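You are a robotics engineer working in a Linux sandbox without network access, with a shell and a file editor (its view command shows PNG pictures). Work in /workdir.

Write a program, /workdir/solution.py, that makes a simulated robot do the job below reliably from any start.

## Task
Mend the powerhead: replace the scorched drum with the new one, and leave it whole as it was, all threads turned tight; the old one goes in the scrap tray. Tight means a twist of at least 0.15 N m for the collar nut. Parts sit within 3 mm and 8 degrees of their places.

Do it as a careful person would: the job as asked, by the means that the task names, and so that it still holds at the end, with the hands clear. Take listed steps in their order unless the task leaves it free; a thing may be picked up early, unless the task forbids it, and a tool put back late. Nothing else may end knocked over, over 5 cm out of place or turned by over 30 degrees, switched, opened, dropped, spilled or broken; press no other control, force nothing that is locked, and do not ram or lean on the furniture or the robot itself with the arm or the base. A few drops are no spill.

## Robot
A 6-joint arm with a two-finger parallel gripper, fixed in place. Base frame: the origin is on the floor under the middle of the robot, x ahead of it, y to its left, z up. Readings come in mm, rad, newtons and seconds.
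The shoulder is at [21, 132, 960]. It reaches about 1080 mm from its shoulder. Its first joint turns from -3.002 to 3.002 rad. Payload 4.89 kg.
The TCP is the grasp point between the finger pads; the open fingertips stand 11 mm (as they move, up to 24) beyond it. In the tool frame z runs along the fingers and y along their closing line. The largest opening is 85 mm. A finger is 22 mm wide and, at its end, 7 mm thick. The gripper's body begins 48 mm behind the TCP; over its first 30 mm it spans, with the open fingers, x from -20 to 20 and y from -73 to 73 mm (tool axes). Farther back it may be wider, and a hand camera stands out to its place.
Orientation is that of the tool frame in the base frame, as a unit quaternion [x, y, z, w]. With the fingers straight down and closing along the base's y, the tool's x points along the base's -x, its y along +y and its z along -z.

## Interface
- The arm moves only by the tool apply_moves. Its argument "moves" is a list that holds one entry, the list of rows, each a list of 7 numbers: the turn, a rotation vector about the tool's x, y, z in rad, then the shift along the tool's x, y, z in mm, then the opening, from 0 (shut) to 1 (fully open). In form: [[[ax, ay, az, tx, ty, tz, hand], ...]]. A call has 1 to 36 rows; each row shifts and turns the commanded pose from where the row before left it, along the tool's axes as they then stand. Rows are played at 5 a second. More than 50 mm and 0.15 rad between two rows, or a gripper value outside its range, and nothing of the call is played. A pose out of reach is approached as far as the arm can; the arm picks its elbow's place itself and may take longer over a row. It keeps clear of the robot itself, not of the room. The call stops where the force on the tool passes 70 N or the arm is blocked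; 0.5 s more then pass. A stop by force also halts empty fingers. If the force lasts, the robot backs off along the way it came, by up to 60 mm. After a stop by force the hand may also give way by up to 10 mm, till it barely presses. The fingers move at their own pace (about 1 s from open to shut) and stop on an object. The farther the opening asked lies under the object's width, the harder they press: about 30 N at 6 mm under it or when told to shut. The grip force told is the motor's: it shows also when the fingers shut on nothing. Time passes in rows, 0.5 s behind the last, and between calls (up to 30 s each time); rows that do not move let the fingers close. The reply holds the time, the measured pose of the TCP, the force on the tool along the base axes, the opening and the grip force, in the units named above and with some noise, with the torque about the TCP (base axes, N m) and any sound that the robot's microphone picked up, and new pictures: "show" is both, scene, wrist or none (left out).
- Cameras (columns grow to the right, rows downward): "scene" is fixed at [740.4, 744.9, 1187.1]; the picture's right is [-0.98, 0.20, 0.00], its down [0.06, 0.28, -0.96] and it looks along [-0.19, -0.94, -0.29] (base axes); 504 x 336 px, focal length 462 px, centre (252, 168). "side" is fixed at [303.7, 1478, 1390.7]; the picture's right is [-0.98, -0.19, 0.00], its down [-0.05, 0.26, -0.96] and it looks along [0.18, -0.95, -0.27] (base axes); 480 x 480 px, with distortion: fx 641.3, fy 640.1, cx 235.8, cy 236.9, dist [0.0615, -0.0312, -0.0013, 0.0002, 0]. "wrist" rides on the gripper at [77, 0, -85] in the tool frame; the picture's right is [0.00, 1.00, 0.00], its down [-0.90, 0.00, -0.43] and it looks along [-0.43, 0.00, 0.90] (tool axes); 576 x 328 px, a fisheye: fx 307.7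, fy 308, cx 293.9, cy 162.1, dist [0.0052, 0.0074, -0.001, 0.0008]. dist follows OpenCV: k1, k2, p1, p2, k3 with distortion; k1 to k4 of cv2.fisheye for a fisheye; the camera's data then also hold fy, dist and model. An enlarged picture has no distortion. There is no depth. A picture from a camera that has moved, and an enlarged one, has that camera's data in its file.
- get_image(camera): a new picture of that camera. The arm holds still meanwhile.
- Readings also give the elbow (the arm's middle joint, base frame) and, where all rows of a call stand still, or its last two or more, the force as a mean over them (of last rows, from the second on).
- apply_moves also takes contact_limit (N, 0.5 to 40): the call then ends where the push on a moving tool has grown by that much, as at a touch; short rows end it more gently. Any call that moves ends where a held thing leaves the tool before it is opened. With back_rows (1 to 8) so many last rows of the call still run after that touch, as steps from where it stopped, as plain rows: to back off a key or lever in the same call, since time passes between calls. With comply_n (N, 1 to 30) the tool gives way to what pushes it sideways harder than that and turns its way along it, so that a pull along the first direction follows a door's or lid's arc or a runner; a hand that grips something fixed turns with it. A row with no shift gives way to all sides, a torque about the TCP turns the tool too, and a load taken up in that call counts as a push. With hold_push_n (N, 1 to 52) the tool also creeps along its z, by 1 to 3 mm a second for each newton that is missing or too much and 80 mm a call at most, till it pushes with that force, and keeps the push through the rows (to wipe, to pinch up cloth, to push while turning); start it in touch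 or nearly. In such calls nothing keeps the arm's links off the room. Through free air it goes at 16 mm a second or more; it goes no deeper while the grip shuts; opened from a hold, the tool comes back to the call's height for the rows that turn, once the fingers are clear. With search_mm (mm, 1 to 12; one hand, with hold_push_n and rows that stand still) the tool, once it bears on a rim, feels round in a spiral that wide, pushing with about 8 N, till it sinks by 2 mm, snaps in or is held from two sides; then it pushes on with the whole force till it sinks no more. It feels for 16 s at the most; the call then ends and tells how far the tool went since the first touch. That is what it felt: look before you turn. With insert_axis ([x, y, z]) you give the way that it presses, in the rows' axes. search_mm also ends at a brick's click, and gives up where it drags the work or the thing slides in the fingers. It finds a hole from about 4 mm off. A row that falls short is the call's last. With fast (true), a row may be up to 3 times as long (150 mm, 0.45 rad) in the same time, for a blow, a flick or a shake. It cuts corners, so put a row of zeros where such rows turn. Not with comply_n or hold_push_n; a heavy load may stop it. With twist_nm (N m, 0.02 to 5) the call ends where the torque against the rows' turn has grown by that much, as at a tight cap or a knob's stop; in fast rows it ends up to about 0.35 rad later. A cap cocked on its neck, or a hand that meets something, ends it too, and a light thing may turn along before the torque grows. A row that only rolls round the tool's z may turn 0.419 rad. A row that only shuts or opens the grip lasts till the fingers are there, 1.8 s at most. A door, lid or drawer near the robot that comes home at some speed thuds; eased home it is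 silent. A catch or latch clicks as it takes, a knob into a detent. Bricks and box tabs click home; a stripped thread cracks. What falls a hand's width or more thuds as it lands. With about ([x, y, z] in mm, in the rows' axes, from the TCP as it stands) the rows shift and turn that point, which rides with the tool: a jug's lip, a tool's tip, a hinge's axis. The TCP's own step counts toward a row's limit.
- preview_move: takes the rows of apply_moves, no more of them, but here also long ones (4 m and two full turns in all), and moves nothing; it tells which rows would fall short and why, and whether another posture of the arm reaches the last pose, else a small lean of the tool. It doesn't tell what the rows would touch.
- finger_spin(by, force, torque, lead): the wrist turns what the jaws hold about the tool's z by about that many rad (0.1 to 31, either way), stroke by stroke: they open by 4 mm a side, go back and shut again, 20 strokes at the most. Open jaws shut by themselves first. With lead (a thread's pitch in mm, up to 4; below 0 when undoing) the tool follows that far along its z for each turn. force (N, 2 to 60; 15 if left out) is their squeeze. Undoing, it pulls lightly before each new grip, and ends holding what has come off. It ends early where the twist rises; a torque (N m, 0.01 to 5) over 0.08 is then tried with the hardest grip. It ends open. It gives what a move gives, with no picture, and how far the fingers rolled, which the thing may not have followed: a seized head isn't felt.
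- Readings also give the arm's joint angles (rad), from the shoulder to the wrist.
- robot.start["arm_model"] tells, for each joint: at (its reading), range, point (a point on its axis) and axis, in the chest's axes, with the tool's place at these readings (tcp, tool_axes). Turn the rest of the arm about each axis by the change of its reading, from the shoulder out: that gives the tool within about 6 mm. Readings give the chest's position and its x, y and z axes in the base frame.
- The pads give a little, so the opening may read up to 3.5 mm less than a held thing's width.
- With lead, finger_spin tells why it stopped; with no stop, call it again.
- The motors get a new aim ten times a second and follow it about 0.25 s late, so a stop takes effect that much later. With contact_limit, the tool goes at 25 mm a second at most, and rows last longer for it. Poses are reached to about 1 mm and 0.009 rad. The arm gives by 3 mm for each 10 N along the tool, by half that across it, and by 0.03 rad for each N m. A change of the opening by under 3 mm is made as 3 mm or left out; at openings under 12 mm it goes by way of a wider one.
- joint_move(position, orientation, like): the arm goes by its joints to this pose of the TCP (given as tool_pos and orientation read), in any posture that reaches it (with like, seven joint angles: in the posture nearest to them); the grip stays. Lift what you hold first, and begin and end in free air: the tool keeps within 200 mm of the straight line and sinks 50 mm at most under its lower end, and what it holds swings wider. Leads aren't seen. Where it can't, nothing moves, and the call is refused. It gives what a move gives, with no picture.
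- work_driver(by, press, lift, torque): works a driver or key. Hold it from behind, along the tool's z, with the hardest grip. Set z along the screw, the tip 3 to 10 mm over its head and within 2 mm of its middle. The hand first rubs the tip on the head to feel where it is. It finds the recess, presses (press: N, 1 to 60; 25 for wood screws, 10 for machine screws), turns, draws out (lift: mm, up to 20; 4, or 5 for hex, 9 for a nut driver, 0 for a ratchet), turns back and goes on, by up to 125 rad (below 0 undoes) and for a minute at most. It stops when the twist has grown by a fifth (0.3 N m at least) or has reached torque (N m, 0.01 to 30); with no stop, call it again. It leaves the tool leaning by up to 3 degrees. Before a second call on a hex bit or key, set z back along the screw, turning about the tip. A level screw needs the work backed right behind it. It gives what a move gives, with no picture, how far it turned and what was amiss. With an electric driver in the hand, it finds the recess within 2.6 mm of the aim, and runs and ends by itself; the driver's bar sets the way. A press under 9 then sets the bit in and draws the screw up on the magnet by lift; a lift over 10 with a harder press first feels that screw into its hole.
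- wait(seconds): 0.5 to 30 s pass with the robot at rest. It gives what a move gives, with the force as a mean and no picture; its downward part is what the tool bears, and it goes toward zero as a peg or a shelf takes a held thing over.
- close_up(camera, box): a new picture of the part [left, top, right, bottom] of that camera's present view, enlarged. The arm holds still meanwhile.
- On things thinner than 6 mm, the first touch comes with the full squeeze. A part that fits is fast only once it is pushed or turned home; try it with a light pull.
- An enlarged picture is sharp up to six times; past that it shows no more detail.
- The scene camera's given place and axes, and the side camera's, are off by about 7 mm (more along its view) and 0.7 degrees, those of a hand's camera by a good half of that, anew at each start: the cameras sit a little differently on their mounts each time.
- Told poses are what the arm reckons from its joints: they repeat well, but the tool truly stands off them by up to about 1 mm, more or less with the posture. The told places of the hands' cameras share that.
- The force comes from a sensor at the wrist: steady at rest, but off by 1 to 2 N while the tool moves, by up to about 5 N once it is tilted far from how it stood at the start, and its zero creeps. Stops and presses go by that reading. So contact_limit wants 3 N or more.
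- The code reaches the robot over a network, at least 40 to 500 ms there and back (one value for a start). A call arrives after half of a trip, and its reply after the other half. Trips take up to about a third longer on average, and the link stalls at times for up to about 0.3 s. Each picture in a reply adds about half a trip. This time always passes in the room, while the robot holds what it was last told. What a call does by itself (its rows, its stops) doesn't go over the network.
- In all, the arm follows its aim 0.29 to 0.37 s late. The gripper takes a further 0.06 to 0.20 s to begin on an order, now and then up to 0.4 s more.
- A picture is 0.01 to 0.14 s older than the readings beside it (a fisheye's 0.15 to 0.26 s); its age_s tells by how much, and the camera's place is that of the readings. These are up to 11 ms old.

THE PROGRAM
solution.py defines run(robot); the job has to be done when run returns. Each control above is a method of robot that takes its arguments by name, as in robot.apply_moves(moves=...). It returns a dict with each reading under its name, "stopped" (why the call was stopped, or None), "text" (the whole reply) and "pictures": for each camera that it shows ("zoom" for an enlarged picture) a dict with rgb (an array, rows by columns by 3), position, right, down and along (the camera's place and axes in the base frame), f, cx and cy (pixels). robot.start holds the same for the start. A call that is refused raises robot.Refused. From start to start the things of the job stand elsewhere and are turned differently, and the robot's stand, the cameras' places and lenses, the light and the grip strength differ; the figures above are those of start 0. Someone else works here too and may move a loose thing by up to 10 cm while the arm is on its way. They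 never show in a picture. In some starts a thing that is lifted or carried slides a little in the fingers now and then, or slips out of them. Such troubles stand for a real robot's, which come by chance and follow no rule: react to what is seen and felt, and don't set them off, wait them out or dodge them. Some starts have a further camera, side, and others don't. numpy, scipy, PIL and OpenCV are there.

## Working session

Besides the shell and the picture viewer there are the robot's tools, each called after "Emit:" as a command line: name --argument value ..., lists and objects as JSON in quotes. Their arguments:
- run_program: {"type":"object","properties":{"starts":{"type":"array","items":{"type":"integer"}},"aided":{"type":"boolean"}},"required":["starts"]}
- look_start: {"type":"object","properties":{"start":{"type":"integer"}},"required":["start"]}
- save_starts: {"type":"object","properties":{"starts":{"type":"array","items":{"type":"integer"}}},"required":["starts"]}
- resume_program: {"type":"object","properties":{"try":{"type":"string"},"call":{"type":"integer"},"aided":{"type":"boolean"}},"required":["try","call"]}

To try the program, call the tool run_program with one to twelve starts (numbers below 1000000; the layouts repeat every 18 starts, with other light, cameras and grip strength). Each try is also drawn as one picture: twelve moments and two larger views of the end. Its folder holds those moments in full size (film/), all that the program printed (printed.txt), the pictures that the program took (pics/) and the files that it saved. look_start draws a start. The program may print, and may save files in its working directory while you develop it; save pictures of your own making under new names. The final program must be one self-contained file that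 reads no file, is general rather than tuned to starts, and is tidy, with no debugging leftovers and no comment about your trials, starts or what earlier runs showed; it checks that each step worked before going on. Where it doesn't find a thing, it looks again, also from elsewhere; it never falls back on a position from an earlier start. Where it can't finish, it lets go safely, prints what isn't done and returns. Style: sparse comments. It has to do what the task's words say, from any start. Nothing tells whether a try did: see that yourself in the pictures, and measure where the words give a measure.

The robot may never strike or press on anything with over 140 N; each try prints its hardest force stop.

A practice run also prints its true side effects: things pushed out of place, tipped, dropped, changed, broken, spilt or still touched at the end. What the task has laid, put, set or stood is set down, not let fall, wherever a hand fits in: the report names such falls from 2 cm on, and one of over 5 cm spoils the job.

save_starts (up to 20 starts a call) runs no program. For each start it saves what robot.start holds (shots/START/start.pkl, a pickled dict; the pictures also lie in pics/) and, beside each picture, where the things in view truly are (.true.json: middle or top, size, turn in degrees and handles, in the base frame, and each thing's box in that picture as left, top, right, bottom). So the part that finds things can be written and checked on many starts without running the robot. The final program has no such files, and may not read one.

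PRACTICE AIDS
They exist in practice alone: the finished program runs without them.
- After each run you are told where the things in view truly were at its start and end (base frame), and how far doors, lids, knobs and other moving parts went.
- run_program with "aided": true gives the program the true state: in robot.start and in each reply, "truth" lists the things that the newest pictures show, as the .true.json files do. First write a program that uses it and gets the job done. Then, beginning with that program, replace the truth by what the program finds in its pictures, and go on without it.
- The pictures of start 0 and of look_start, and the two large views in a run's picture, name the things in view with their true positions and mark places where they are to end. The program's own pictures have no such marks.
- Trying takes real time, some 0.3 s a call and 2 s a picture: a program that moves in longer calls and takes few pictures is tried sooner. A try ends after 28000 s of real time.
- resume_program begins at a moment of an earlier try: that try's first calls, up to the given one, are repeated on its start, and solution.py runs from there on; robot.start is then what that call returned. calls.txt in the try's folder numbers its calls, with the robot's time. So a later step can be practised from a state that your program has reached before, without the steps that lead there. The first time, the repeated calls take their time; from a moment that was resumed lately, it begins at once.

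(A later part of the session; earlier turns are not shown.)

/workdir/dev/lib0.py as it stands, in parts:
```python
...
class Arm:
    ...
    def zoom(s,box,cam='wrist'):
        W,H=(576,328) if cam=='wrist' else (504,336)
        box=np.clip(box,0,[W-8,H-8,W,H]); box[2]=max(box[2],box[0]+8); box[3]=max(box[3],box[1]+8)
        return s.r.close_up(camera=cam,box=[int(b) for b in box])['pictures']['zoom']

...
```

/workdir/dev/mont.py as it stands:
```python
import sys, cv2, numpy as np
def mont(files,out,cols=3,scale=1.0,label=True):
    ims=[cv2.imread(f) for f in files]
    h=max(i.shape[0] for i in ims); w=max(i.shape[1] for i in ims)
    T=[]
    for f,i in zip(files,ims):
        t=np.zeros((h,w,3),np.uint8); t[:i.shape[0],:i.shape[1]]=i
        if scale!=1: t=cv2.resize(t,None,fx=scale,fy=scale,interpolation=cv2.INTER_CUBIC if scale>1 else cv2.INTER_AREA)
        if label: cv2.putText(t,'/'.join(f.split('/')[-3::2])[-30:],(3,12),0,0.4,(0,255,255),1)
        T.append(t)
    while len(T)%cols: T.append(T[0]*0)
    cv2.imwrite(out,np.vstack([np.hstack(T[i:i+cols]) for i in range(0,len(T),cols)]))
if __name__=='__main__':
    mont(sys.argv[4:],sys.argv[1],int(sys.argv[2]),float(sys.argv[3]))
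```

Emit:
run_program --starts '[5,3,6,4,17,9]' --aided true

```text
start 5: the program ran to its end; ended at 80 s after 46 calls; force stops 0; side effects: none; picture: runs/010_start5/film.png
truly, at the start (base frame, mm): new drum middle [793.0, -188.0, 734.0], turned 53.0 degrees; rim sprocket middle [583.0, -456.0, 829.0], turned -135.0 degrees; clutch cover middle [551.0, -489.0, 846.0], turned -135.0 degrees; collar nut middle [529.0, -511.0, 859.0], turned -135.0 degrees; collar nut middle [495.0, -544.0, 859.0], turned -135.0 degrees; scorched drum middle [583.0, -456.0, 821.0], turned -135.0 degrees; scrap tray top [806.0, -361.0, 724.0], turned -135.0 degrees; clutch parts board middle [375.0, -643.0, 729.0], turned -135.0 degrees
truly, at the end (base frame, mm): new drum middle [781.0, -219.0, 734.0], turned 51.0 degrees; rim sprocket middle [583.0, -456.0, 829.0], turned -135.0 degrees; clutch cover middle [551.0, -489.0, 846.0], turned -135.0 degrees; collar nut middle [529.0, -511.0, 859.0], turned -135.0 degrees; collar nut middle [495.0, -544.0, 860.0], turned 166.0 degrees; scorched drum middle [583.0, -456.0, 821.0], turned -135.0 degrees; scrap tray top [806.0, -361.0, 724.0], turned -135.0 degrees; scrap tray middle [806.0, -361.0, 734.0], turned -135.0 degrees; clutch leaflet middle [807.0, -620.0, 853.0], turned -133.0 degrees
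e L=[125.68  -0.49 881.1 ] cmd=[125.    0.  879.5] yaw=-164.8 z=[-0.004  0.001 -1.   ] f=[-2.2  3.3  0.9] t=[-0.07, 0.03, -0.02] w=18.8 g=29.8 stop= {}
  T collar nut [ 77.31   0.35 859.  ] -135.0 0 [24.0, 24.0, 13.0] [852.0, 865.0]
  T collar nut [124.69  -0.35 860.  ] 165.0 0 [24.0, 24.0, 13.0] [853.0, 867.0]
[52.4] go L=[125.61  -0.42 881.1 ] cmd=[125.68  -0.49 881.1 ] yaw=-164.6 z=[-0.006  0.001 -1.   ] f=[0.3 0.4 0.2] t=[-0.07, 0.04, 0.0] w=30.4 g=0.1 stop= {'mean force': [0.39, 0.58, 0.11]}
[53.8] go L=[125.04   0.42 940.5 ] cmd=[125.68  -0.49 941.1 ] yaw=-165.1 z=[ 0.004 -0.001 -1.   ] f=[ 0.   0.3 -0.2] t=[-0.05, -0.02, -0.01] w=30.4 g=0.0 stop= {}
[56.4] go L=[125.04   0.42 941.  ] cmd=[125.68  -0.49 941.1 ] yaw=134.8 z=[ 0.001 -0.003 -1.   ] f=[-0.2  0.3 -0.1] t=[-0.06, -0.03, -0.01] w=30.4 g=0.0 stop= {}
[59.2] go L=[-230.7   -18.46  960.1 ] cmd=[-230.  -20.  960.] yaw=134.8 z=[ 0.001 -0.003 -1.   ] f=[-0.4  0.   0.1] t=[-0.02, -0.08, 0.0] w=85.2 g=0.1 stop= {}
[63.0] go L=[-338.82  -39.17  807.8 ] cmd=[-337.76  -41.37  807.  ] yaw=142.9 z=[ 0.005 -0.004 -1.   ] f=[-0.2 -0.1  0.6] t=[0.0, -0.04, 0.01] w=51.1 g=0.1 stop= {}
  T new drum [-337.76  -41.37  734.  ] 53.0 0 [68.0, 68.0, 28.0] [720.0, 747.0]
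  T scrap tray [-224.62   90.16  734.  ] -135.0 0 [130.0, 110.0, 28.0] [720.0, 748.0]
[67.7] go L=[-339.1   -38.89  763.2 ] cmd=[-337.76  -41.37  762.5 ] yaw=142.9 z=[ 0.005 -0.004 -1.   ] f=[-0.3  0.5  0.2] t=[-0.09, -0.04, 0.02] w=51.1 g=0.0 stop= {}
[69.7] grip L=[-338.96  -38.89  763.3 ] cmd=[-337.76  -41.37  762.5 ] yaw=142.8 z=[ 0.004 -0.006 -1.   ] f=[-0.3 -0.1  0.5] t=[-0.08, 0.03, 0.03] w=20.8 g=30.2 stop= {'mean force': [-0.29, 0.26, 0.55]}
[71.9] go L=[-240.53   -1.7   888.5 ] cmd=[-230.    0.  900.] yaw=135.6 z=[ 0.003  0.003 -1.   ] f=[ 0.   0.6 -0.1] t=[-0.1, 0.0, -0.02] w=0.0 g=24.1 stop=stopped in row 4: the held thing left the tool; the commanded pose is  {}
  T new drum [-307.35  -27.93  734.  ] 51.0 0 [68.0, 68.0, 28.0] [720.0, 747.0]
[75.7] go L=[-224.69   88.81  860.  ] cmd=[-225.   89.  860.] yaw=135.6 z=[ 0.001  0.002 -1.   ] f=[0.2 0.6 0.4] t=[-0.11, 0.02, 0.0] w=0.0 g=24.2 stop= {}
[78.0] go L=[-224.76   88.74  860.4 ] cmd=[-225.   89.  860.] yaw=135.6 z=[ 0.001  0.002 -1.   ] f=[0.1 0.7 0.2] t=[-0.11, 0.01, 0.0] w=42.0 g=0.1 stop= {'mean force': [0.14, 0.58, 0.34]}
[79.4] go L=[-224.76   88.88  920.2 ] cmd=[-225.   89.  920.] yaw=135.6 z=[ 0.001  0.002 -1.   ] f=[-0.1  0.5  0.2] t=[-0.07, -0.02, 0.0] w=42.0 g=0.0 stop= {}

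start 3: the program ran to its end; ended at 68 s after 45 calls; force stops 0; side effects: none; picture: runs/010_start3/film.png
truly, at the start (base frame, mm): new drum middle [699.0, -153.0, 734.0], turned 22.0 degrees; rim sprocket middle [619.0, -350.0, 829.0], turned -135.0 degrees; clutch cover middle [586.0, -382.0, 846.0], turned -135.0 degrees; collar nut middle [564.0, -404.0, 859.0], turned -135.0 degrees; collar nut middle [531.0, -438.0, 859.0], turned -135.0 degrees; scorched drum middle [619.0, -350.0, 821.0], turned -135.0 degrees; scrap tray top [834.0, -217.0, 724.0], turned -52.0 degrees
truly, at the end (base frame, mm): new drum middle [715.0, -242.0, 734.0], turned 15.0 degrees; rim sprocket middle [619.0, -350.0, 829.0], turned -135.0 degrees; clutch cover middle [586.0, -382.0, 846.0], turned -135.0 degrees; collar nut middle [564.0, -404.0, 859.0], turned -135.0 degrees; collar nut middle [531.0, -438.0, 860.0], turned 165.0 degrees; scorched drum middle [619.0, -350.0, 821.0], turned -135.0 degrees; scrap tray top [834.0, -217.0, 724.0], turned -52.0 degrees; scrap tray middle [834.0, -217.0, 734.0], turned -52.0 degrees; clutch leaflet middle [723.0, -516.0, 853.0], turned -134.0 degrees
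-1.   ] f=[-0.4 -0.2 -0.2] t=[0.07, -0.05, 0.01] w=18.7 g=44.8 stop= {}
[41.1] stroke L=[125.11   0.07 880.6 ] cmd=[125.   -0.  879.5] yaw=-164.7 z=[ 0.  0. -1.] f=[-0.2 -0.2 -0.1] t=[0.03, -0.03, 0.02] w=18.7 g=44.8 stop= {}
  T collar nut [ 77.31  -0.35 859.  ] -135.0 0 [24.0, 24.0, 13.0] [852.0, 865.0]
  T collar nut [124.69   0.35 860.  ] 165.0 0 [24.0, 24.0, 13.0] [853.0, 866.0]
[43.5] go L=[125.11   0.07 880.6 ] cmd=[125.11   0.07 880.6 ] yaw=-164.7 z=[ 0.  0. -1.] f=[-0.3 -0.3 -0.2] t=[0.05, -0.05, 0.0] w=29.9 g=0.0 stop= {'mean force': [-0.24, -0.31, -0.05]}
[44.7] go L=[125.04  -0.57 941.  ] cmd=[125.11   0.07 940.6 ] yaw=-164.7 z=[ 0.    -0.002 -1.   ] f=[-0.5 -0.1 -0.1] t=[0.03, -0.09, 0.0] w=29.9 g=0.0 stop= {}
[47.0] go L=[125.04  -0.42 941.  ] cmd=[125.11   0.07 940.6 ] yaw=134.8 z=[-0.001 -0.002 -1.   ] f=[-0.4 -0.4 -0.5] t=[0.07, -0.05, -0.01] w=29.9 g=0.1 stop= {}
[50.5] go L=[-230.35  -18.95  960.2 ] cmd=[-230.  -20.  960.] yaw=134.9 z=[-0.003 -0.003 -1.   ] f=[-0.4 -0.5 -0.4] t=[0.06, -0.08, -0.01] w=85.3 g=0.1 stop= {}
[54.2] go L=[-195.7   -81.32  807.4 ] cmd=[-195.63  -82.38  807.  ] yaw=111.9 z=[-0.002  0.001 -1.   ] f=[ 0.2 -0.6 -0.2] t=[0.1, 0.03, 0.01] w=51.3 g=0.1 stop= {}
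  T new drum [-144.01   -8.13  734.  ] 15.0 0 [68.0, 68.0, 28.0] [720.0, 748.0]
  T scrap tray [-245.84   58.34  734.  ] -52.0 0 [130.0, 110.0, 28.0] [720.0, 748.0]
[58.1] go L=[-196.13  -81.6   762.8 ] cmd=[-195.63  -82.38  762.5 ] yaw=111.9 z=[-0.002  0.001 -1.   ] f=[-0.2 -0.1 -0.5] t=[0.04, -0.03, 0.0] w=51.3 g=0.0 stop= {}
[59.8] grip L=[-196.2   -81.53  763.  ] cmd=[-195.63  -82.38  762.5 ] yaw=111.9 z=[-0.002  0.001 -1.   ] f=[-0.2 -0.2 -0.5] t=[0.05, -0.04, 0.0] w=0.0 g=35.2 stop= {'mean force': [-0.18, -0.19, -0.47]}
[61.8] go L=[-230.49    1.41  900.4 ] cmd=[-230.   -0.  900.] yaw=134.8 z=[-0.001 -0.002 -1.   ] f=[-0.1 -0.6 -0.4] t=[0.09, 0.0, 0.01] w=0.0 g=34.8 stop= {}
  T new drum [-144.01   -8.13  734.  ] 15.0 0 [68.0, 68.0, 28.0] [720.0, 748.0]
[64.6] go L=[-224.41   90.37  859.9 ] cmd=[-225.   89.  860.] yaw=134.7 z=[ 0.002 -0.001 -1.   ] f=[-0.4 -0.1  0.3] t=[0.0, -0.05, 0.02] w=0.0 g=34.9 stop= {}
[66.6] go L=[-224.69   90.23  860.  ] cmd=[-225.   89.  860.] yaw=134.7 z=[ 0.002 -0.001 -1.   ] f=[-0.4  0.   0.3] t=[0.0, -0.05, 0.02] w=42.8 g=0.0 stop= {'mean force': [-0.29, -0.24, 0.14]}
[67.8] go L=[-224.48   90.3   920.5 ] cmd=[-225.   89.  920.] yaw=134.7 z=[ 0.002 -0.001 -1.   ] f=[ 0.  -0.3 -0.8] t=[0.05, 0.0, -0.01] w=42.8 g=0.0 stop= {}

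start 6: the program ran to its end; ended at 72 s after 48 calls; force stops 0; side effects: none; picture: runs/010_start6/film.png
truly, at the start (base frame, mm): new drum middle [878.0, -103.0, 734.0], turned 48.0 degrees; rim sprocket middle [689.0, -350.0, 829.0], turned -135.0 degrees; clutch cover middle [657.0, -383.0, 846.0], turned -135.0 degrees; collar nut middle [635.0, -404.0, 859.0], turned -135.0 degrees; collar nut middle [601.0, -438.0, 859.0], turned -135.0 degrees; scorched drum middle [689.0, -350.0, 821.0], turned -135.0 degrees; scrap tray top [912.0, -255.0, 724.0], turned -135.0 degrees
truly, at the end (base frame, mm): new drum middle [878.0, -103.0, 734.0], turned 48.0 degrees; rim sprocket middle [689.0, -350.0, 829.0], turned -135.0 degrees; clutch cover middle [657.0, -383.0, 846.0], turned -135.0 degrees; collar nut middle [635.0, -404.0, 859.0], turned -135.0 degrees; collar nut middle [601.0, -438.0, 860.0], turned 166.0 degrees; scorched drum middle [689.0, -350.0, 821.0], turned -135.0 degrees; scrap tray top [912.0, -255.0, 724.0], turned -135.0 degrees; scrap tray middle [912.0, -255.0, 734.0], turned -135.0 degrees
6  -0.57 881.  ] cmd=[124.97   0.64 880.2 ] yaw=-164.7 z=[ 0.  0. -1.] f=[-0.1  0.1 -0.4] t=[0.0, 0.01, 0.01] w=30.0 g=0.1 stop= {'mean force': [0.45, -0.41, -0.67]}
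[46.9] go L=[124.9   -0.71 940.6 ] cmd=[124.97   0.64 940.2 ] yaw=-164.7 z=[ 0.  0. -1.] f=[-0.1  0.5 -0.3] t=[-0.05, 0.01, 0.01] w=30.0 g=0.0 stop= {}
[49.3] go L=[124.76  -0.71 940.7 ] cmd=[124.97   0.64 940.2 ] yaw=135.0 z=[-0.002  0.001 -1.   ] f=[ 0.1  0.1 -0.1] t=[0.01, 0.02, -0.03] w=30.0 g=0.1 stop= {}
[52.0] go L=[-230.85  -20.15  959.1 ] cmd=[-230.  -20.  960.] yaw=135.0 z=[-0.002  0.001 -1.   ] f=[ 0.   0.3 -0.1] t=[-0.04, 0.01, 0.01] w=85.2 g=0.1 stop= {}
[54.9] go L=[-307.71  -40.87  805.5 ] cmd=[-307.71  -41.01  807.  ] yaw=137.7 z=[-0.001 -0.004 -1.   ] f=[0.1 0.1 0.5] t=[0.0, 0.03, 0.0] w=51.1 g=0.1 stop= {}
  T new drum [-307.71  -41.01  734.  ] 48.0 0 [68.0, 68.0, 28.0] [720.0, 747.0]
  T scrap tray [-224.27   90.51  734.  ] -135.0 0 [130.0, 110.0, 28.0] [720.0, 748.0]
[58.7] go L=[-307.57  -40.59  762.2 ] cmd=[-307.71  -41.01  762.5 ] yaw=137.7 z=[ 0.001 -0.003 -1.   ] f=[-0.2  0.5 -0.5] t=[-0.06, -0.01, 0.02] w=51.1 g=0.0 stop= {}
[60.5] grip L=[-307.57  -40.59  762.2 ] cmd=[-307.71  -41.01  762.5 ] yaw=137.7 z=[ 0.001 -0.003 -1.   ] f=[-0.6  0.2  0.2] t=[0.04, 0.0, 0.03] w=20.9 g=33.6 stop= {'mean force': [-0.2, 0.39, 0.0]}
[62.5] go L=[-230.28   -0.49  899.4 ] cmd=[-230.   -0.  900.] yaw=134.8 z=[-0.003 -0.007 -1.   ] f=[ 0.1  0.2 -1.9] t=[-0.01, 0.02, -0.01] w=20.9 g=33.9 stop= {}
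  T new drum [-230.63   -0.71  872.  ] 45.0 0 [68.0, 68.0, 28.0] [858.0, 886.0]
[65.3] go L=[-224.98   88.81  860.  ] cmd=[-225.   89.  860.] yaw=134.8 z=[-0.003 -0.007 -1.   ] f=[-0.4  0.1 -1.6] t=[-0.01, -0.02, 0.0] w=20.9 g=33.2 stop= {}
[67.0] go L=[-307.28  -40.73  787.1 ] cmd=[-307.71  -41.01  787.  ] yaw=137.8 z=[-0.004 -0.009 -1.   ] f=[ 0.2  0.3 -1.2] t=[-0.04, 0.05, 0.0] w=20.9 g=34.2 stop= {}
[69.8] place L=[-307.35  -40.52  762.1 ] cmd=[-307.71  -41.01  757.  ] yaw=137.8 z=[-0.002 -0.006 -1.   ] f=[-0.2  0.3  0.5] t=[0.04, -0.09, 0.04] w=20.9 g=33.5 stop=stopped in row 10: the force on the tool changed by as much as was ask {}
[71.2] go L=[-307.35  -40.52  762.1 ] cmd=[-307.35  -40.52  762.1 ] yaw=137.8 z=[-0.002 -0.006 -1.   ] f=[-0.1  0.2 -0.1] t=[0.0, -0.02, 0.02] w=42.5 g=0.0 stop= {'mean force': [-0.09, 0.22, 0.12]}
[72.4] go L=[-307.21  -40.52  822.4 ] cmd=[-307.35  -40.52  822.1 ] yaw=137.8 z=[-0.    -0.006 -1.   ] f=[0.  0.5 0. ] t=[-0.07, 0.01, -0.01] w=42.7 g=0.0 stop= {}

start 4: the program ran to its end; ended at 78 s after 48 calls; force stops 0; side effects: none; picture: runs/010_start4/film.png
truly, at the start (base frame, mm): new drum middle [890.0, -171.0, 734.0], turned -103.0 degrees; clutch cover middle [692.0, -418.0, 846.0], turned -135.0 degrees; collar nut middle [670.0, -440.0, 859.0], turned -135.0 degrees; collar nut middle [636.0, -474.0, 859.0], turned -135.0 degrees; scorched drum middle [725.0, -385.0, 821.0], turned -135.0 degrees; scrap tray top [948.0, -290.0, 724.0], turned -135.0 degrees
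truly, at the end (base frame, mm): new drum middle [876.0, -156.0, 734.0], turned -103.0 degrees; clutch cover middle [692.0, -418.0, 846.0], turned -135.0 degrees; collar nut middle [670.0, -440.0, 859.0], turned -135.0 degrees; collar nut middle [636.0, -474.0, 860.0], turned 165.0 degrees; scorched drum middle [725.0, -385.0, 821.0], turned -135.0 degrees; scrap tray top [948.0, -290.0, 724.0], turned -135.0 degrees; scrap tray middle [948.0, -290.0, 734.0], turned -135.0 degrees
0.01, -0.02, 0.02] w=29.9 g=0.0 stop= {'mean force': [-0.11, 0.06, -0.8]}
[50.2] go L=[125.04   0.42 940.3 ] cmd=[124.97  -0.35 939.9 ] yaw=-164.8 z=[-0.002 -0.002 -1.   ] f=[-0.5  0.  -0.5] t=[0.01, -0.07, 0.01] w=29.9 g=0.1 stop= {}
[52.7] go L=[125.04   0.57 940.3 ] cmd=[124.97  -0.35 939.9 ] yaw=134.8 z=[-0.001  0.007 -1.   ] f=[-0.2 -0.4 -1. ] t=[0.05, -0.04, 0.02] w=29.9 g=0.1 stop= {}
[55.4] go L=[-230.    -20.29  960.7 ] cmd=[-230.  -20.  960.] yaw=135.0 z=[-0.001  0.007 -1.   ] f=[-0.7  0.  -0.1] t=[-0.01, -0.11, 0.01] w=85.2 g=0.2 stop= {}
[58.6] go L=[-268.96  -34.08  808.7 ] cmd=[-268.82  -34.65  807.  ] yaw=106.8 z=[-0.     0.003 -1.   ] f=[ 0.4 -0.2  0. ] t=[0.02, 0.05, 0.02] w=51.2 g=0.1 stop= {}
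  T new drum [-268.82  -34.65  734.  ] -103.0 0 [68.0, 68.0, 28.0] [720.0, 747.0]
  T scrap tray [-225.68   90.51  734.  ] -135.0 0 [130.0, 110.0, 28.0] [720.0, 748.0]
[62.9] go L=[-268.96  -34.08  764.4 ] cmd=[-268.82  -34.65  762.5 ] yaw=106.8 z=[-0.     0.003 -1.   ] f=[ 0.  -0.3  0. ] t=[0.04, -0.01, 0.02] w=51.2 g=0.0 stop= {}
[64.8] grip L=[-268.96  -33.94  763.8 ] cmd=[-268.82  -34.65  762.5 ] yaw=106.8 z=[-0.     0.003 -1.   ] f=[-0.2  0.1 -0.1] t=[-0.02, -0.01, 0.03] w=20.7 g=35.5 stop= {'mean force': [-0.16, -0.05, -0.06]}
[67.1] go L=[-229.36    0.    901.2 ] cmd=[-230.   -0.  900.] yaw=134.7 z=[ 0.002  0.004 -1.   ] f=[-0.4 -0.2 -2.6] t=[0.02, -0.05, 0.02] w=20.7 g=36.0 stop= {}
  T new drum [-229.93    0.    871.  ] -75.0 0 [68.0, 68.0, 28.0] [857.0, 885.0]
[70.3] go L=[-224.69   68.02  869.6 ] cmd=[-225.   89.  860.] yaw=135.2 z=[ 0.005  0.002 -1.   ] f=[-0.3 -0.3 -1.4] t=[0.03, -0.03, 0.03] w=20.7 g=35.5 stop= {'out of reach, approached as far as the arm can': 'row 3 (row 3: joint 3 at its end (1 is at the shoulder); short by 23.0 mm and 0.0 rad)'}
[72.5] go L=[-269.31  -55.51  797.5 ] cmd=[-268.82  -34.65  787.  ] yaw=107.0 z=[ 0.007 -0.    -1.   ] f=[-0.3 -0.4 -1.6] t=[0.06, -0.04, 0.04] w=20.7 g=35.8 stop= {}
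[75.4] place L=[-269.74  -55.37  766.6 ] cmd=[-268.82  -34.65  757.  ] yaw=107.1 z=[ 0.007  0.002 -1.   ] f=[-0.2 -0.1 -1. ] t=[0.01, -0.02, 0.04] w=20.7 g=35.6 stop= {}
[76.9] go L=[-269.74  -55.37  766.6 ] cmd=[-268.82  -34.65  757.  ] yaw=107.1 z=[ 0.007  0.002 -1.   ] f=[-0.1  0.1  0.4] t=[-0.01, 0.0, 0.03] w=42.3 g=0.1 stop= {'mean force': [-0.27, 0.0, 0.01]}
[78.2] go L=[-269.74  -55.37  827.  ] cmd=[-268.82  -34.65  817.  ] yaw=107.1 z=[ 0.007 -0.    -1.   ] f=[ 0.4 -0.3 -0.6] t=[0.04, 0.08, 0.01] w=42.3 g=0.0 stop= {}

start 17: the program ran to its end; ended at 69 s after 48 calls; force stops 0; side effects: none; picture: runs/010_start17/film.png
truly, at the start (base frame, mm): new drum middle [613.0, -212.0, 734.0], turned 175.0 degrees; clutch cover middle [480.0, -418.0, 846.0], turned -135.0 degrees; collar nut middle [458.0, -440.0, 859.0], turned -135.0 degrees; collar nut middle [424.0, -474.0, 859.0], turned -135.0 degrees; scorched drum middle [513.0, -385.0, 821.0], turned -135.0 degrees; scrap tray top [736.0, -290.0, 724.0], turned -135.0 degrees; clutch parts board middle [304.0, -573.0, 729.0], turned -135.0 degrees; clutch leaflet middle [585.0, -622.0, 853.0], turned -140.0 degrees
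truly, at the end (base frame, mm): new drum middle [614.0, -212.0, 734.0], turned 175.0 degrees; rim sprocket middle [513.0, -385.0, 829.0], turned -135.0 degrees; clutch cover middle [480.0, -418.0, 846.0], turned -135.0 degrees; collar nut middle [458.0, -440.0, 859.0], turned -135.0 degrees; collar nut middle [424.0, -474.0, 860.0], turned 165.0 degrees; scorched drum middle [513.0, -385.0, 821.0], turned -135.0 degrees; scrap tray top [736.0, -290.0, 724.0], turned -135.0 degrees; scrap tray middle [736.0, -290.0, 734.0], turned -135.0 degrees; clutch leaflet middle [585.0, -622.0, 853.0], turned -140.0 degrees
   0.   879.9 ] yaw=-164.9 z=[ 0.002  0.002 -1.   ] f=[ 0.2 -0.2  0.3] t=[0.04, 0.03, -0.01] w=29.9 g=0.0 stop= {'mean force': [0.14, -0.23, 0.21]}
[44.2] go L=[124.48  -0.57 940.6 ] cmd=[125.47   0.   939.9 ] yaw=-164.9 z=[ 0.002  0.002 -1.   ] f=[-0.2  0.1 -0.2] t=[-0.02, -0.05, -0.01] w=29.9 g=0.0 stop= {}
[46.6] go L=[125.54   0.21 940.3 ] cmd=[125.47   0.   939.9 ] yaw=134.8 z=[ 0.003  0.001 -1.   ] f=[ 0.2 -0.1  0.3] t=[0.04, 0.02, -0.01] w=29.9 g=0.1 stop= {}
[49.2] go L=[-230.07  -20.22  960.3 ] cmd=[-230.  -20.  960.] yaw=134.8 z=[ 0.002 -0.001 -1.   ] f=[ 0.   0.  -0.3] t=[-0.02, 0.0, 0.0] w=85.3 g=0.0 stop= {}
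[52.1] go L=[-194.43  -51.76  807.9 ] cmd=[-193.86  -51.62  807.  ] yaw=144.8 z=[ 0.003 -0.005 -1.   ] f=[ 0.4 -0.2  0. ] t=[0.03, 0.04, 0.01] w=51.3 g=0.2 stop= {}
  T new drum [-193.86  -51.62  734.  ] 175.0 0 [68.0, 68.0, 28.0] [720.0, 747.0]
  T scrap tray [-225.68   90.51  734.  ] -135.0 0 [130.0, 110.0, 28.0] [720.0, 748.0]
[55.8] go L=[-194.57  -51.19  762.8 ] cmd=[-193.86  -51.62  762.5 ] yaw=144.8 z=[ 0.001 -0.004 -1.   ] f=[-0.1 -0.3  0.5] t=[0.04, -0.03, -0.01] w=51.3 g=0.1 stop= {}
[57.5] grip L=[-194.57  -51.19  763.1 ] cmd=[-193.86  -51.62  762.5 ] yaw=144.8 z=[ 0.003 -0.005 -1.   ] f=[-0.7 -0.4  1. ] t=[0.07, -0.05, 0.01] w=20.9 g=33.6 stop= {'mean force': [-0.21, -0.32, 0.73]}
[59.5] go L=[-230.56   -0.35  901.2 ] cmd=[-230.   -0.  900.] yaw=135.1 z=[ 0.003 -0.003 -1.   ] f=[-0.2 -0.3 -2.1] t=[0.03, -0.03, -0.01] w=20.9 g=33.7 stop= {}
  T new drum [-230.63   -0.71  872.  ] 165.0 0 [68.0, 68.0, 28.0] [858.0, 885.0]
[62.3] go L=[-225.12   89.1   861.1 ] cmd=[-225.   89.  860.] yaw=135.1 z=[ 0.005 -0.004 -1.   ] f=[ 0.  -0.1 -1.2] t=[0.03, 0.0, 0.0] w=20.9 g=34.2 stop= {}
[64.0] go L=[-194.15  -51.62  788.1 ] cmd=[-193.86  -51.62  787.  ] yaw=145.0 z=[ 0.003 -0.003 -1.   ] f=[ 0.3 -0.4 -1.4] t=[0.08, 0.06, 0.01] w=20.9 g=33.9 stop= {}
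[66.7] place L=[-194.29  -51.19  763.3 ] cmd=[-193.86  -51.62  757.  ] yaw=144.9 z=[ 0.005 -0.004 -1.   ] f=[ 0.   0.  -1.2] t=[0.0, 0.0, 0.01] w=20.9 g=34.3 stop=stopped in row 10: the force on the tool changed by as much as was ask {}
[68.1] go L=[-194.29  -51.05  763.4 ] cmd=[-194.29  -51.19  763.3 ] yaw=144.9 z=[ 0.005 -0.004 -1.   ] f=[ 0.  -0.1  0.4] t=[0.03, -0.01, 0.0] w=42.3 g=0.1 stop= {'mean force': [0.13, -0.12, 0.13]}
[69.4] go L=[-194.43  -51.05  823.1 ] cmd=[-194.29  -51.19  823.3 ] yaw=144.9 z=[ 0.005 -0.004 -1.   ] f=[-0.1  0.  -0.3] t=[0.01, -0.01, -0.02] w=42.3 g=0.0 stop= {}

start 9: the program ran to its end; ended at 68 s after 48 calls; force stops 0; side effects: none; picture: runs/010_start9/film.png
truly, at the start (base frame, mm): new drum middle [860.0, -193.0, 734.0], turned 83.0 degrees; clutch cover middle [657.0, -453.0, 846.0], turned -135.0 degrees; collar nut middle [635.0, -475.0, 859.0], turned -135.0 degrees; collar nut middle [601.0, -509.0, 859.0], turned -135.0 degrees; scorched drum middle [689.0, -421.0, 821.0], turned -135.0 degrees; scrap tray top [912.0, -325.0, 724.0], turned -135.0 degrees
truly, at the end (base frame, mm): new drum middle [860.0, -193.0, 734.0], turned 83.0 degrees; clutch cover middle [657.0, -453.0, 846.0], turned -135.0 degrees; collar nut middle [635.0, -475.0, 859.0], turned -135.0 degrees; collar nut middle [601.0, -509.0, 860.0], turned 165.0 degrees; scorched drum middle [689.0, -421.0, 821.0], turned -135.0 degrees; scrap tray top [912.0, -325.0, 724.0], turned -135.0 degrees; scrap tray middle [912.0, -325.0, 734.0], turned -135.0 degrees; clutch leaflet middle [912.0, -600.0, 853.0], turned -139.0 degrees
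.9  -0.  880.8] yaw=-164.9 z=[ 0.001 -0.004 -1.   ] f=[ 0.1 -0.4  0.2] t=[0.05, 0.02, -0.02] w=30.0 g=0.0 stop= {'mean force': [-0.05, -0.46, 0.07]}
[43.7] go L=[124.48  -0.28 940.9 ] cmd=[124.9  -0.  940.8] yaw=-164.9 z=[ 0.001 -0.004 -1.   ] f=[-0.4 -0.2 -0.4] t=[0.04, -0.05, -0.01] w=30.0 g=0.1 stop= {}
[46.0] go L=[124.26  -0.07 940.9 ] cmd=[124.9  -0.  940.8] yaw=135.0 z=[ 0.002 -0.001 -1.   ] f=[-0.1 -0.4 -0.2] t=[0.06, 0.01, -0.01] w=30.0 g=0.0 stop= {}
[48.5] go L=[-230.7   -20.58  960.7 ] cmd=[-230.  -20.  960.] yaw=135.1 z=[-0.     0.004 -1.   ] f=[-0.4 -0.3  0.3] t=[0.04, -0.06, 0.0] w=85.2 g=0.1 stop= {}
[51.2] go L=[-282.39  -41.15  807.6 ] cmd=[-281.54  -40.31  807.  ] yaw=112.8 z=[ 0.001  0.004 -1.   ] f=[-0.2 -0.4  0.5] t=[0.04, -0.03, -0.01] w=51.1 g=0.1 stop= {}
  T new drum [-281.54  -40.31  734.  ] 83.0 0 [68.0, 68.0, 28.0] [720.0, 747.0]
  T scrap tray [-224.98   89.8   734.  ] -135.0 0 [130.0, 110.0, 28.0] [720.0, 748.0]
[54.7] go L=[-282.32  -40.8   764.1 ] cmd=[-281.54  -40.31  762.5 ] yaw=112.8 z=[ 0.001  0.004 -1.   ] f=[-0.2 -0.4  0.4] t=[0.05, -0.02, 0.0] w=51.1 g=0.0 stop= {}
[56.6] grip L=[-282.39  -40.87  764.1 ] cmd=[-281.54  -40.31  762.5 ] yaw=112.8 z=[ 0.001  0.004 -1.   ] f=[-0.1 -0.5  0.4] t=[-0.04, 0.02, 0.0] w=20.8 g=41.8 stop= {'mean force': [-0.13, -0.31, 0.51]}
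[58.4] go L=[-230.35   -0.42  901.2 ] cmd=[-230.    0.  900.] yaw=134.8 z=[-0.004  0.006 -1.   ] f=[ 0.  -0.4 -1.6] t=[0.05, 0.01, -0.01] w=20.8 g=41.7 stop= {}
  T new drum [-229.93    0.    871.  ] 105.0 0 [68.0, 68.0, 28.0] [857.0, 885.0]
[60.9] go L=[-225.54   88.81  861.2 ] cmd=[-225.   89.  860.] yaw=134.8 z=[-0.004  0.006 -1.   ] f=[-0.4 -0.3 -1.4] t=[0.03, -0.03, -0.01] w=20.8 g=42.0 stop= {}
[62.5] go L=[-282.18  -40.94  789.2 ] cmd=[-281.54  -40.31  787.  ] yaw=113.3 z=[ 0.003  0.001 -1.   ] f=[ 0.3 -0.6 -1.9] t=[0.09, 0.04, 0.0] w=20.8 g=41.7 stop= {}
[65.4] place L=[-282.18  -40.94  761.2 ] cmd=[-281.54  -40.31  757.  ] yaw=113.3 z=[ 0.003  0.001 -1.   ] f=[-0.1 -0.4  0.4] t=[0.01, -0.03, 0.01] w=20.8 g=41.9 stop=stopped in row 10: the force on the tool changed by as much as was ask {}
[66.7] go L=[-282.25  -41.01  761.2 ] cmd=[-282.18  -40.94  761.2 ] yaw=113.3 z=[ 0.003  0.001 -1.   ] f=[-0.2 -0.4  0.5] t=[0.05, -0.04, 0.02] w=42.4 g=0.1 stop= {'mean force': [-0.26, -0.32, 0.68]}
[67.8] go L=[-282.61  -40.66  821.5 ] cmd=[-282.18  -40.94  821.2 ] yaw=113.3 z=[ 0.003  0.001 -1.   ] f=[-0.5 -0.4  0. ] t=[0.07, -0.06, -0.01] w=42.4 g=0.2 stop= {}
```

```bash
cd /workdir; for r in runs/01[0-5]*; do echo $r; grep -E "^D|touch|turn|stroke|  T|place|grip|stop=[a-z]|Error" $r/printed.txt | sed 's/z=\[[^]]*\]//; s/cmd=\[[^]]*\]//; s/stopped in row.*aske/STOP/' | cut -c1-150; done
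```

```text
runs/010_start17
D [ 512.418 -385.582    0.   ]
[22.4] touch L=[ 16.01  -0.14 890.5 ]  yaw=135.2  f=[ 0.2 -0.3  0.6] t=[0.02, -0.01, 0.0] w=17.1 g=0.0 stop=STOP {}
[29.5] grip L=[125.25  -0.35 878.9 ]  yaw=135.1  f=[-0.7 -1.1  0.9] t=[0.05, -0.05, -0.02] w=18.8 g=33.6 stop= {'mean force': [-0.08, -0.84, 0.46]}
[30.4] turn L=[125.25  -0.35 878.9 ]  yaw=136.6  f=[-3.8  0.9  1. ] t=[-0.07, -0.06, -0.06] w=18.8 g=34.4 stop= {}
[31.4] turn L=[125.25  -0.35 878.9 ]  yaw=138.4  f=[-0.1  0.   0.4] t=[0.03, 0.01, -0.08] w=18.8 g=34.0 stop= {}
[32.3] turn L=[125.25  -0.35 878.9 ]  yaw=139.9  f=[-0.2 -0.5  0.4] t=[0.05, 0.01, -0.08] w=18.8 g=33.5 stop= {}
[33.2] turn L=[125.25  -0.35 878.9 ]  yaw=142.1  f=[-3.4  0.8  0.5] t=[0.02, -0.01, -0.04] w=18.8 g=34.5 stop= {}
[34.6] turn L=[125.54   0.21 879.2 ]  yaw=-164.7  f=[-0.6 -0.1  0. ] t=[0.01, -0.02, 0.01] w=18.8 g=33.7 stop= {}
[40.9] stroke L=[125.47   0.   879.9 ]  yaw=-164.9  f=[ 0.  -0.4  0.3] t=[0.02, -0.01, -0.01] w=18.8 g=33.4 stop= {}
  T collar nut [ 76.96   0.   859.  ] -135.0 0 [24.0, 24.0, 13.0] [852.0, 865.0]
  T collar nut [125.04   0.   860.  ] 165.0 0 [24.0, 24.0, 13.0] [853.0, 866.0]
  T new drum [-193.86  -51.62  734.  ] 175.0 0 [68.0, 68.0, 28.0] [720.0, 747.0]
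  T scrap tray [-225.68   90.51  734.  ] -135.0 0 [130.0, 110.0, 28.0] [720.0, 748.0]
[57.5] grip L=[-194.57  -51.19  763.1 ]  yaw=144.8  f=[-0.7 -0.4  1. ] t=[0.07, -0.05, 0.01] w=20.9 g=33.6 stop= {'mean force': [-0.21, -0.32, 0.73]}
  T new drum [-230.63   -0.71  872.  ] 165.0 0 [68.0, 68.0, 28.0] [858.0, 885.0]
[66.7] place L=[-194.29  -51.19  763.3 ]  yaw=144.9  f=[ 0.   0.  -1.2] t=[0.0, 0.0, 0.01] w=20.9 g=34.3 stop=stopped in row 10: the force on the tool
runs/010_start3
D [ 618.918 -349.582    0.   ]
[23.1] touch L=[ 16.01  -0.14 890.  ]  yaw=135.3  f=[-0.3 -0.3  0.3] t=[0.04, -0.07, 0.0] w=16.7 g=0.1 stop=STOP {}
[29.5] grip L=[125.04   0.14 879.4 ]  yaw=135.3  f=[-1.  -1.  -0.5] t=[0.08, -0.06, 0.02] w=18.7 g=45.0 stop= {'mean force': [-0.55, -0.73, -0.25]}
[30.5] turn L=[125.11   0.07 879.5 ]  yaw=136.6  f=[-0.4 -0.5 -0.2] t=[0.03, -0.03, -0.06] w=18.7 g=44.8 stop= {}
[31.4] turn L=[125.11   0.07 879.5 ]  yaw=138.5  f=[-0.1 -0.4 -0.1] t=[0.06, -0.04, -0.08] w=18.7 g=44.7 stop= {}
[32.4] turn L=[125.11   0.07 879.5 ]  yaw=139.9  f=[-0.5 -0.1  0.2] t=[0.03, -0.02, -0.05] w=18.7 g=45.2 stop= {}
[33.4] turn L=[125.11   0.07 879.5 ]  yaw=141.9  f=[-0.2  0.1  0.2] t=[0.04, -0.04, -0.05] w=18.7 g=44.1 stop= {}
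[34.7] turn L=[125.04   0.14 879.6 ]  yaw=-165.1  f=[-0.4 -0.2 -0.2] t=[0.07, -0.05, 0.01] w=18.7 g=44.8 stop= {}
[41.1] stroke L=[125.11   0.07 880.6 ]  yaw=-164.7  f=[-0.2 -0.2 -0.1] t=[0.03, -0.03, 0.02] w=18.7 g=44.8 stop= {}
  T collar nut [ 77.31  -0.35 859.  ] -135.0 0 [24.0, 24.0, 13.0] [852.0, 865.0]
  T collar nut [124.69   0.35 860.  ] 165.0 0 [24.0, 24.0, 13.0] [853.0, 866.0]
  T new drum [-144.01   -8.13  734.  ] 15.0 0 [68.0, 68.0, 28.0] [720.0, 748.0]
  T scrap tray [-245.84   58.34  734.  ] -52.0 0 [130.0, 110.0, 28.0] [720.0, 748.0]
[59.8] grip L=[-196.2   -81.53  763.  ]  yaw=111.9  f=[-0.2 -0.2 -0.5] t=[0.05, -0.04, 0.0] w=0.0 g=35.2 stop= {'mean force': [-0.18, -0.19, -0.47]}
  T new drum [-144.01   -8.13  734.  ] 15.0 0 [68.0, 68.0, 28.0] [720.0, 748.0]
runs/010_start4
D [ 724.418 -385.582    0.   ]
[25.4] touch L=[ 15.86  -0.28 890.4 ]  yaw=135.2  f=[ 0.5 -0.3  0. ] t=[0.03, 0.05, 0.01] w=17.2 g=0.0 stop=STOP {}
[33.4] grip L=[124.55   0.49 878.8 ]  yaw=135.2  f=[0.9 2.5 0.2] t=[0.0, -0.13, 0.03] w=18.9 g=35.4 stop= {'mean force': [0.8, 1.27, -0.16]}
[34.5] turn L=[124.55   0.49 878.8 ]  yaw=136.5  f=[ 4.5 -0.6 -0.5] t=[0.03, 0.06, -0.08] w=18.9 g=35.7 stop= {}
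[35.6] turn L=[124.55   0.49 878.8 ]  yaw=138.4  f=[ 4.2 -0.1 -0.4] t=[0.05, -0.06, -0.06] w=18.9 g=35.8 stop= {}
[36.7] turn L=[124.55   0.49 878.8 ]  yaw=139.9  f=[ 4.4 -0.2 -0.5] t=[0.05, 0.01, -0.07] w=18.9 g=35.6 stop= {}
[37.9] turn L=[124.48   0.42 878.8 ]  yaw=141.9  f=[ 3.6 -0.1 -0.4] t=[-0.03, -0.16, -0.04] w=18.9 g=35.9 stop= {}
[39.4] turn L=[123.98   0.07 879.  ]  yaw=-165.1  f=[ 3.2  2.8 -0.3] t=[0.04, -0.08, 0.0] w=18.9 g=36.0 stop= {}
[46.3] stroke L=[124.97  -0.35 879.9 ]  yaw=-164.8  f=[ 0.2  0.2 -0.4] t=[-0.03, -0.01, 0.01] w=18.9 g=36.0 stop= {}
  T collar nut [ 76.96   0.   859.  ] -135.0 0 [24.0, 24.0, 13.0] [852.0, 865.0]
  T collar nut [125.04   0.   860.  ] 165.0 0 [24.0, 24.0, 13.0] [853.0, 866.0]
  T new drum [-268.82  -34.65  734.  ] -103.0 0 [68.0, 68.0, 28.0] [720.0, 747.0]
  T scrap tray [-225.68   90.51  734.  ] -135.0 0 [130.0, 110.0, 28.0] [720.0, 748.0]
[64.8] grip L=[-268.96  -33.94  763.8 ]  yaw=106.8  f=[-0.2  0.1 -0.1] t=[-0.02, -0.01, 0.03] w=20.7 g=35.5 stop= {'mean force': [-0.16, -0.05, -0.06]
  T new drum [-229.93    0.    871.  ] -75.0 0 [68.0, 68.0, 28.0] [857.0, 885.0]
[75.4] place L=[-269.74  -55.37  766.6 ]  yaw=107.1  f=[-0.2 -0.1 -1. ] t=[0.01, -0.02, 0.04] w=20.7 g=35.6 stop= {}
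runs/010_start5
D [ 583.418 -456.082    0.   ]
[26.7] touch L=[ 16.15   0.28 890.1 ]  yaw=135.2  f=[-0.1 -0.2  1.2] t=[0.01, -0.02, 0.02] w=17.2 g=0.0 stop=STOP {}
[35.4] grip L=[124.83   0.92 880.  ]  yaw=135.2  f=[0.3 1.1 1.4] t=[-0.05, -0.01, 0.02] w=18.8 g=29.6 stop= {'mean force': [0.08, 0.87, 0.83]}
[36.6] turn L=[124.83   0.92 880.  ]  yaw=136.5  f=[0.4 0.9 0.5] t=[-0.11, 0.01, -0.1] w=18.8 g=29.3 stop= {}
[37.8] turn L=[124.76   0.99 880.  ]  yaw=138.4  f=[0.2 0.7 0.3] t=[-0.1, 0.01, -0.07] w=18.8 g=30.7 stop= {}
[39.0] turn L=[124.76   0.99 880.  ]  yaw=140.1  f=[0.  0.3 0.7] t=[-0.06, -0.01, -0.07] w=18.8 g=30.2 stop= {}
[40.2] turn L=[124.69   0.92 880.  ]  yaw=141.7  f=[0.1 0.  0.7] t=[-0.02, 0.04, -0.07] w=18.8 g=30.0 stop= {}
[41.8] turn L=[123.98   0.49 880.3 ]  yaw=-164.5  f=[3.1 2.6 0. ] t=[-0.08, 0.0, -0.02] w=18.8 g=29.6 stop= {}
[49.1] stroke L=[125.68  -0.49 881.1 ]  yaw=-164.8  f=[-2.2  3.3  0.9] t=[-0.07, 0.03, -0.02] w=18.8 g=29.8 stop= {}
  T collar nut [ 77.31   0.35 859.  ] -135.0 0 [24.0, 24.0, 13.0] [852.0, 865.0]
  T collar nut [124.69  -0.35 860.  ] 165.0 0 [24.0, 24.0, 13.0] [853.0, 867.0]
  T new drum [-337.76  -41.37  734.  ] 53.0 0 [68.0, 68.0, 28.0] [720.0, 747.0]
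  T scrap tray [-224.62   90.16  734.  ] -135.0 0 [130.0, 110.0, 28.0] [720.0, 748.0]
[69.7] grip L=[-338.96  -38.89  763.3 ]  yaw=142.8  f=[-0.3 -0.1  0.5] t=[-0.08, 0.03, 0.03] w=20.8 g=30.2 stop= {'mean force': [-0.29, 0.26, 0.55]}
[71.9] go L=[-240.53   -1.7   888.5 ]  yaw=135.6  f=[ 0.   0.6 -0.1] t=[-0.1, 0.0, -0.02] w=0.0 g=24.1 stop=stopped in row 4: the held thing left the 
  T new drum [-307.35  -27.93  734.  ] 51.0 0 [68.0, 68.0, 28.0] [720.0, 747.0]
runs/010_start6
D [ 689.418 -349.582    0.   ]
[24.1] touch L=[ 14.59   0.14 890.4 ]  yaw=135.2  f=[-0.1  0.3  0.5] t=[-0.02, -0.02, 0.02] w=17.3 g=0.0 stop=STOP {}
[31.6] grip L=[125.61  -0.28 879.3 ]  yaw=135.2  f=[-0.3 -0.9  0.1] t=[-0.06, 0.15, 0.01] w=19.2 g=33.7 stop= {'mean force': [-0.12, -0.34, 0.16]}
[32.6] turn L=[125.68  -0.35 879.3 ]  yaw=136.5  f=[-0.3 -0.3  0.1] t=[0.0, -0.05, -0.1] w=19.2 g=33.6 stop= {}
[33.6] turn L=[125.75  -0.28 879.3 ]  yaw=138.5  f=[-0.2 -0.5 -0.1] t=[0.03, 0.04, -0.1] w=19.2 g=33.5 stop= {}
[34.5] turn L=[125.75  -0.28 879.3 ]  yaw=139.9  f=[0.2 0.  0. ] t=[0.02, 0.02, -0.06] w=19.2 g=33.5 stop= {}
[35.5] turn L=[125.75  -0.28 879.3 ]  yaw=141.9  f=[-0.4  0.1  0.3] t=[-0.01, -0.01, -0.06] w=19.2 g=34.0 stop= {}
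[36.9] turn L=[126.17  -0.28 879.4 ]  yaw=-164.7  f=[-1.5 -2.8  0.3] t=[0.03, -0.02, 0.0] w=18.7 g=33.6 stop= {}
[43.5] stroke L=[124.97   0.64 880.2 ]  yaw=-164.6  f=[ 2.4 -2.1 -0.2] t=[-0.04, -0.01, -0.03] w=18.7 g=33.8 stop= {}
  T collar nut [ 76.96   0.   859.  ] -135.0 0 [24.0, 24.0, 13.0] [852.0, 865.0]
  T collar nut [125.04   0.   860.  ] 166.0 0 [24.0, 24.0, 13.0] [853.0, 867.0]
  T new drum [-307.71  -41.01  734.  ] 48.0 0 [68.0, 68.0, 28.0] [720.0, 747.0]
  T scrap tray [-224.27   90.51  734.  ] -135.0 0 [130.0, 110.0, 28.0] [720.0, 748.0]
[60.5] grip L=[-307.57  -40.59  762.2 ]  yaw=137.7  f=[-0.6  0.2  0.2] t=[0.04, 0.0, 0.03] w=20.9 g=33.6 stop= {'mean force': [-0.2, 0.39, 0.0]}
  T new drum [-230.63   -0.71  872.  ] 45.0 0 [68.0, 68.0, 28.0] [858.0, 886.0]
[69.8] place L=[-307.35  -40.52  762.1 ]  yaw=137.8  f=[-0.2  0.3  0.5] t=[0.04, -0.09, 0.04] w=20.9 g=33.5 stop=stopped in row 10: the force on the t
runs/010_start9
D [ 689.418 -420.582    0.   ]
[22.1] touch L=[ 15.79  -0.49 889.8 ]  yaw=135.0  f=[-0.2 -0.3  1.2] t=[0.01, -0.06, 0.0] w=17.6 g=0.0 stop=STOP {}
[28.9] grip L=[124.62  -0.14 879.8 ]  yaw=135.0  f=[ 0.1 -0.5  0.3] t=[0.04, -0.07, 0.0] w=18.8 g=41.7 stop= {'mean force': [0.03, 0.09, 0.38]}
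[29.8] turn L=[124.62  -0.14 879.8 ]  yaw=136.7  f=[-0.1 -0.1  1.7] t=[0.0, -0.07, -0.12] w=18.8 g=41.7 stop= {}
[30.8] turn L=[124.69  -0.07 879.8 ]  yaw=138.3  f=[-0.5 -0.3  2.6] t=[0.05, -0.05, -0.1] w=18.8 g=42.2 stop= {}
[31.6] turn L=[124.69  -0.07 879.8 ]  yaw=140.2  f=[-0.1 -0.4  2.6] t=[0.06, 0.02, -0.09] w=18.8 g=41.8 stop= {}
[32.6] turn L=[124.69  -0.07 879.8 ]  yaw=141.8  f=[-0.3 -0.6  2.4] t=[0.1, -0.03, -0.07] w=18.8 g=41.8 stop= {}
[33.9] turn L=[124.76   0.   880.  ]  yaw=-165.1  f=[ 0.1 -0.6  0.2] t=[0.0, 0.03, -0.03] w=18.8 g=41.5 stop= {}
[40.4] stroke L=[124.9  -0.  880.8]  yaw=-164.9  f=[-0.1 -0.6  0.3] t=[0.05, 0.0, -0.02] w=18.8 g=41.7 stop= {}
  T collar nut [ 76.96   0.   859.  ] -135.0 0 [24.0, 24.0, 13.0] [852.0, 865.0]
  T collar nut [125.04   0.   860.  ] 165.0 0 [24.0, 24.0, 13.0] [853.0, 866.0]
  T new drum [-281.54  -40.31  734.  ] 83.0 0 [68.0, 68.0, 28.0] [720.0, 747.0]
  T scrap tray [-224.98   89.8   734.  ] -135.0 0 [130.0, 110.0, 28.0] [720.0, 748.0]
[56.6] grip L=[-282.39  -40.87  764.1 ]  yaw=112.8  f=[-0.1 -0.5  0.4] t=[-0.04, 0.02, 0.0] w=20.8 g=41.8 stop= {'mean force': [-0.13, -0.31, 0.51]}
  T new drum [-229.93    0.    871.  ] 105.0 0 [68.0, 68.0, 28.0] [857.0, 885.0]
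[65.4] place L=[-282.18  -40.94  761.2 ]  yaw=113.3  f=[-0.1 -0.4  0.4] t=[0.01, -0.03, 0.01] w=20.8 g=41.9 stop=stopped in row 10: the force on the t
```

```bash
cd /workdir; ls runs/010_start3/pics/*.png | xargs -n1 basename | tr '\n' ' '; python3 - <<'E'
import sys,glob; sys.path.insert(0,'dev')
from mont import mont
F=[]
for s in (3,6,4):
    w=sorted(glob.glob(f'runs/010_start{s}/pics/*wrist.png'))
    F+=[w[1],w[3],w[-1]]
mont(F,'dev/a.png',3,0.85)
F=[]
for s in (6,4,9):
    z=sorted(glob.glob(f'runs/010_start{s}/pics/*zoom.png'))
    F+=[z[2],z[4],z[5],z[6]]
mont(F,'dev/b.png',4,0.55)
E
```

```text
000_scene.png 000_side.png 000_wrist.png 002_wrist.png 004_wrist.png 005_zoom.png 008_zoom.png 011_zoom.png 013_zoom.png 016_zoom.png 034_scene.png 040_scene.png 040_wrist.png 042_zoom.png 043_scene.png 046_zoom.png 049_zoom.png 050_scene.png 052_wrist.png 
```

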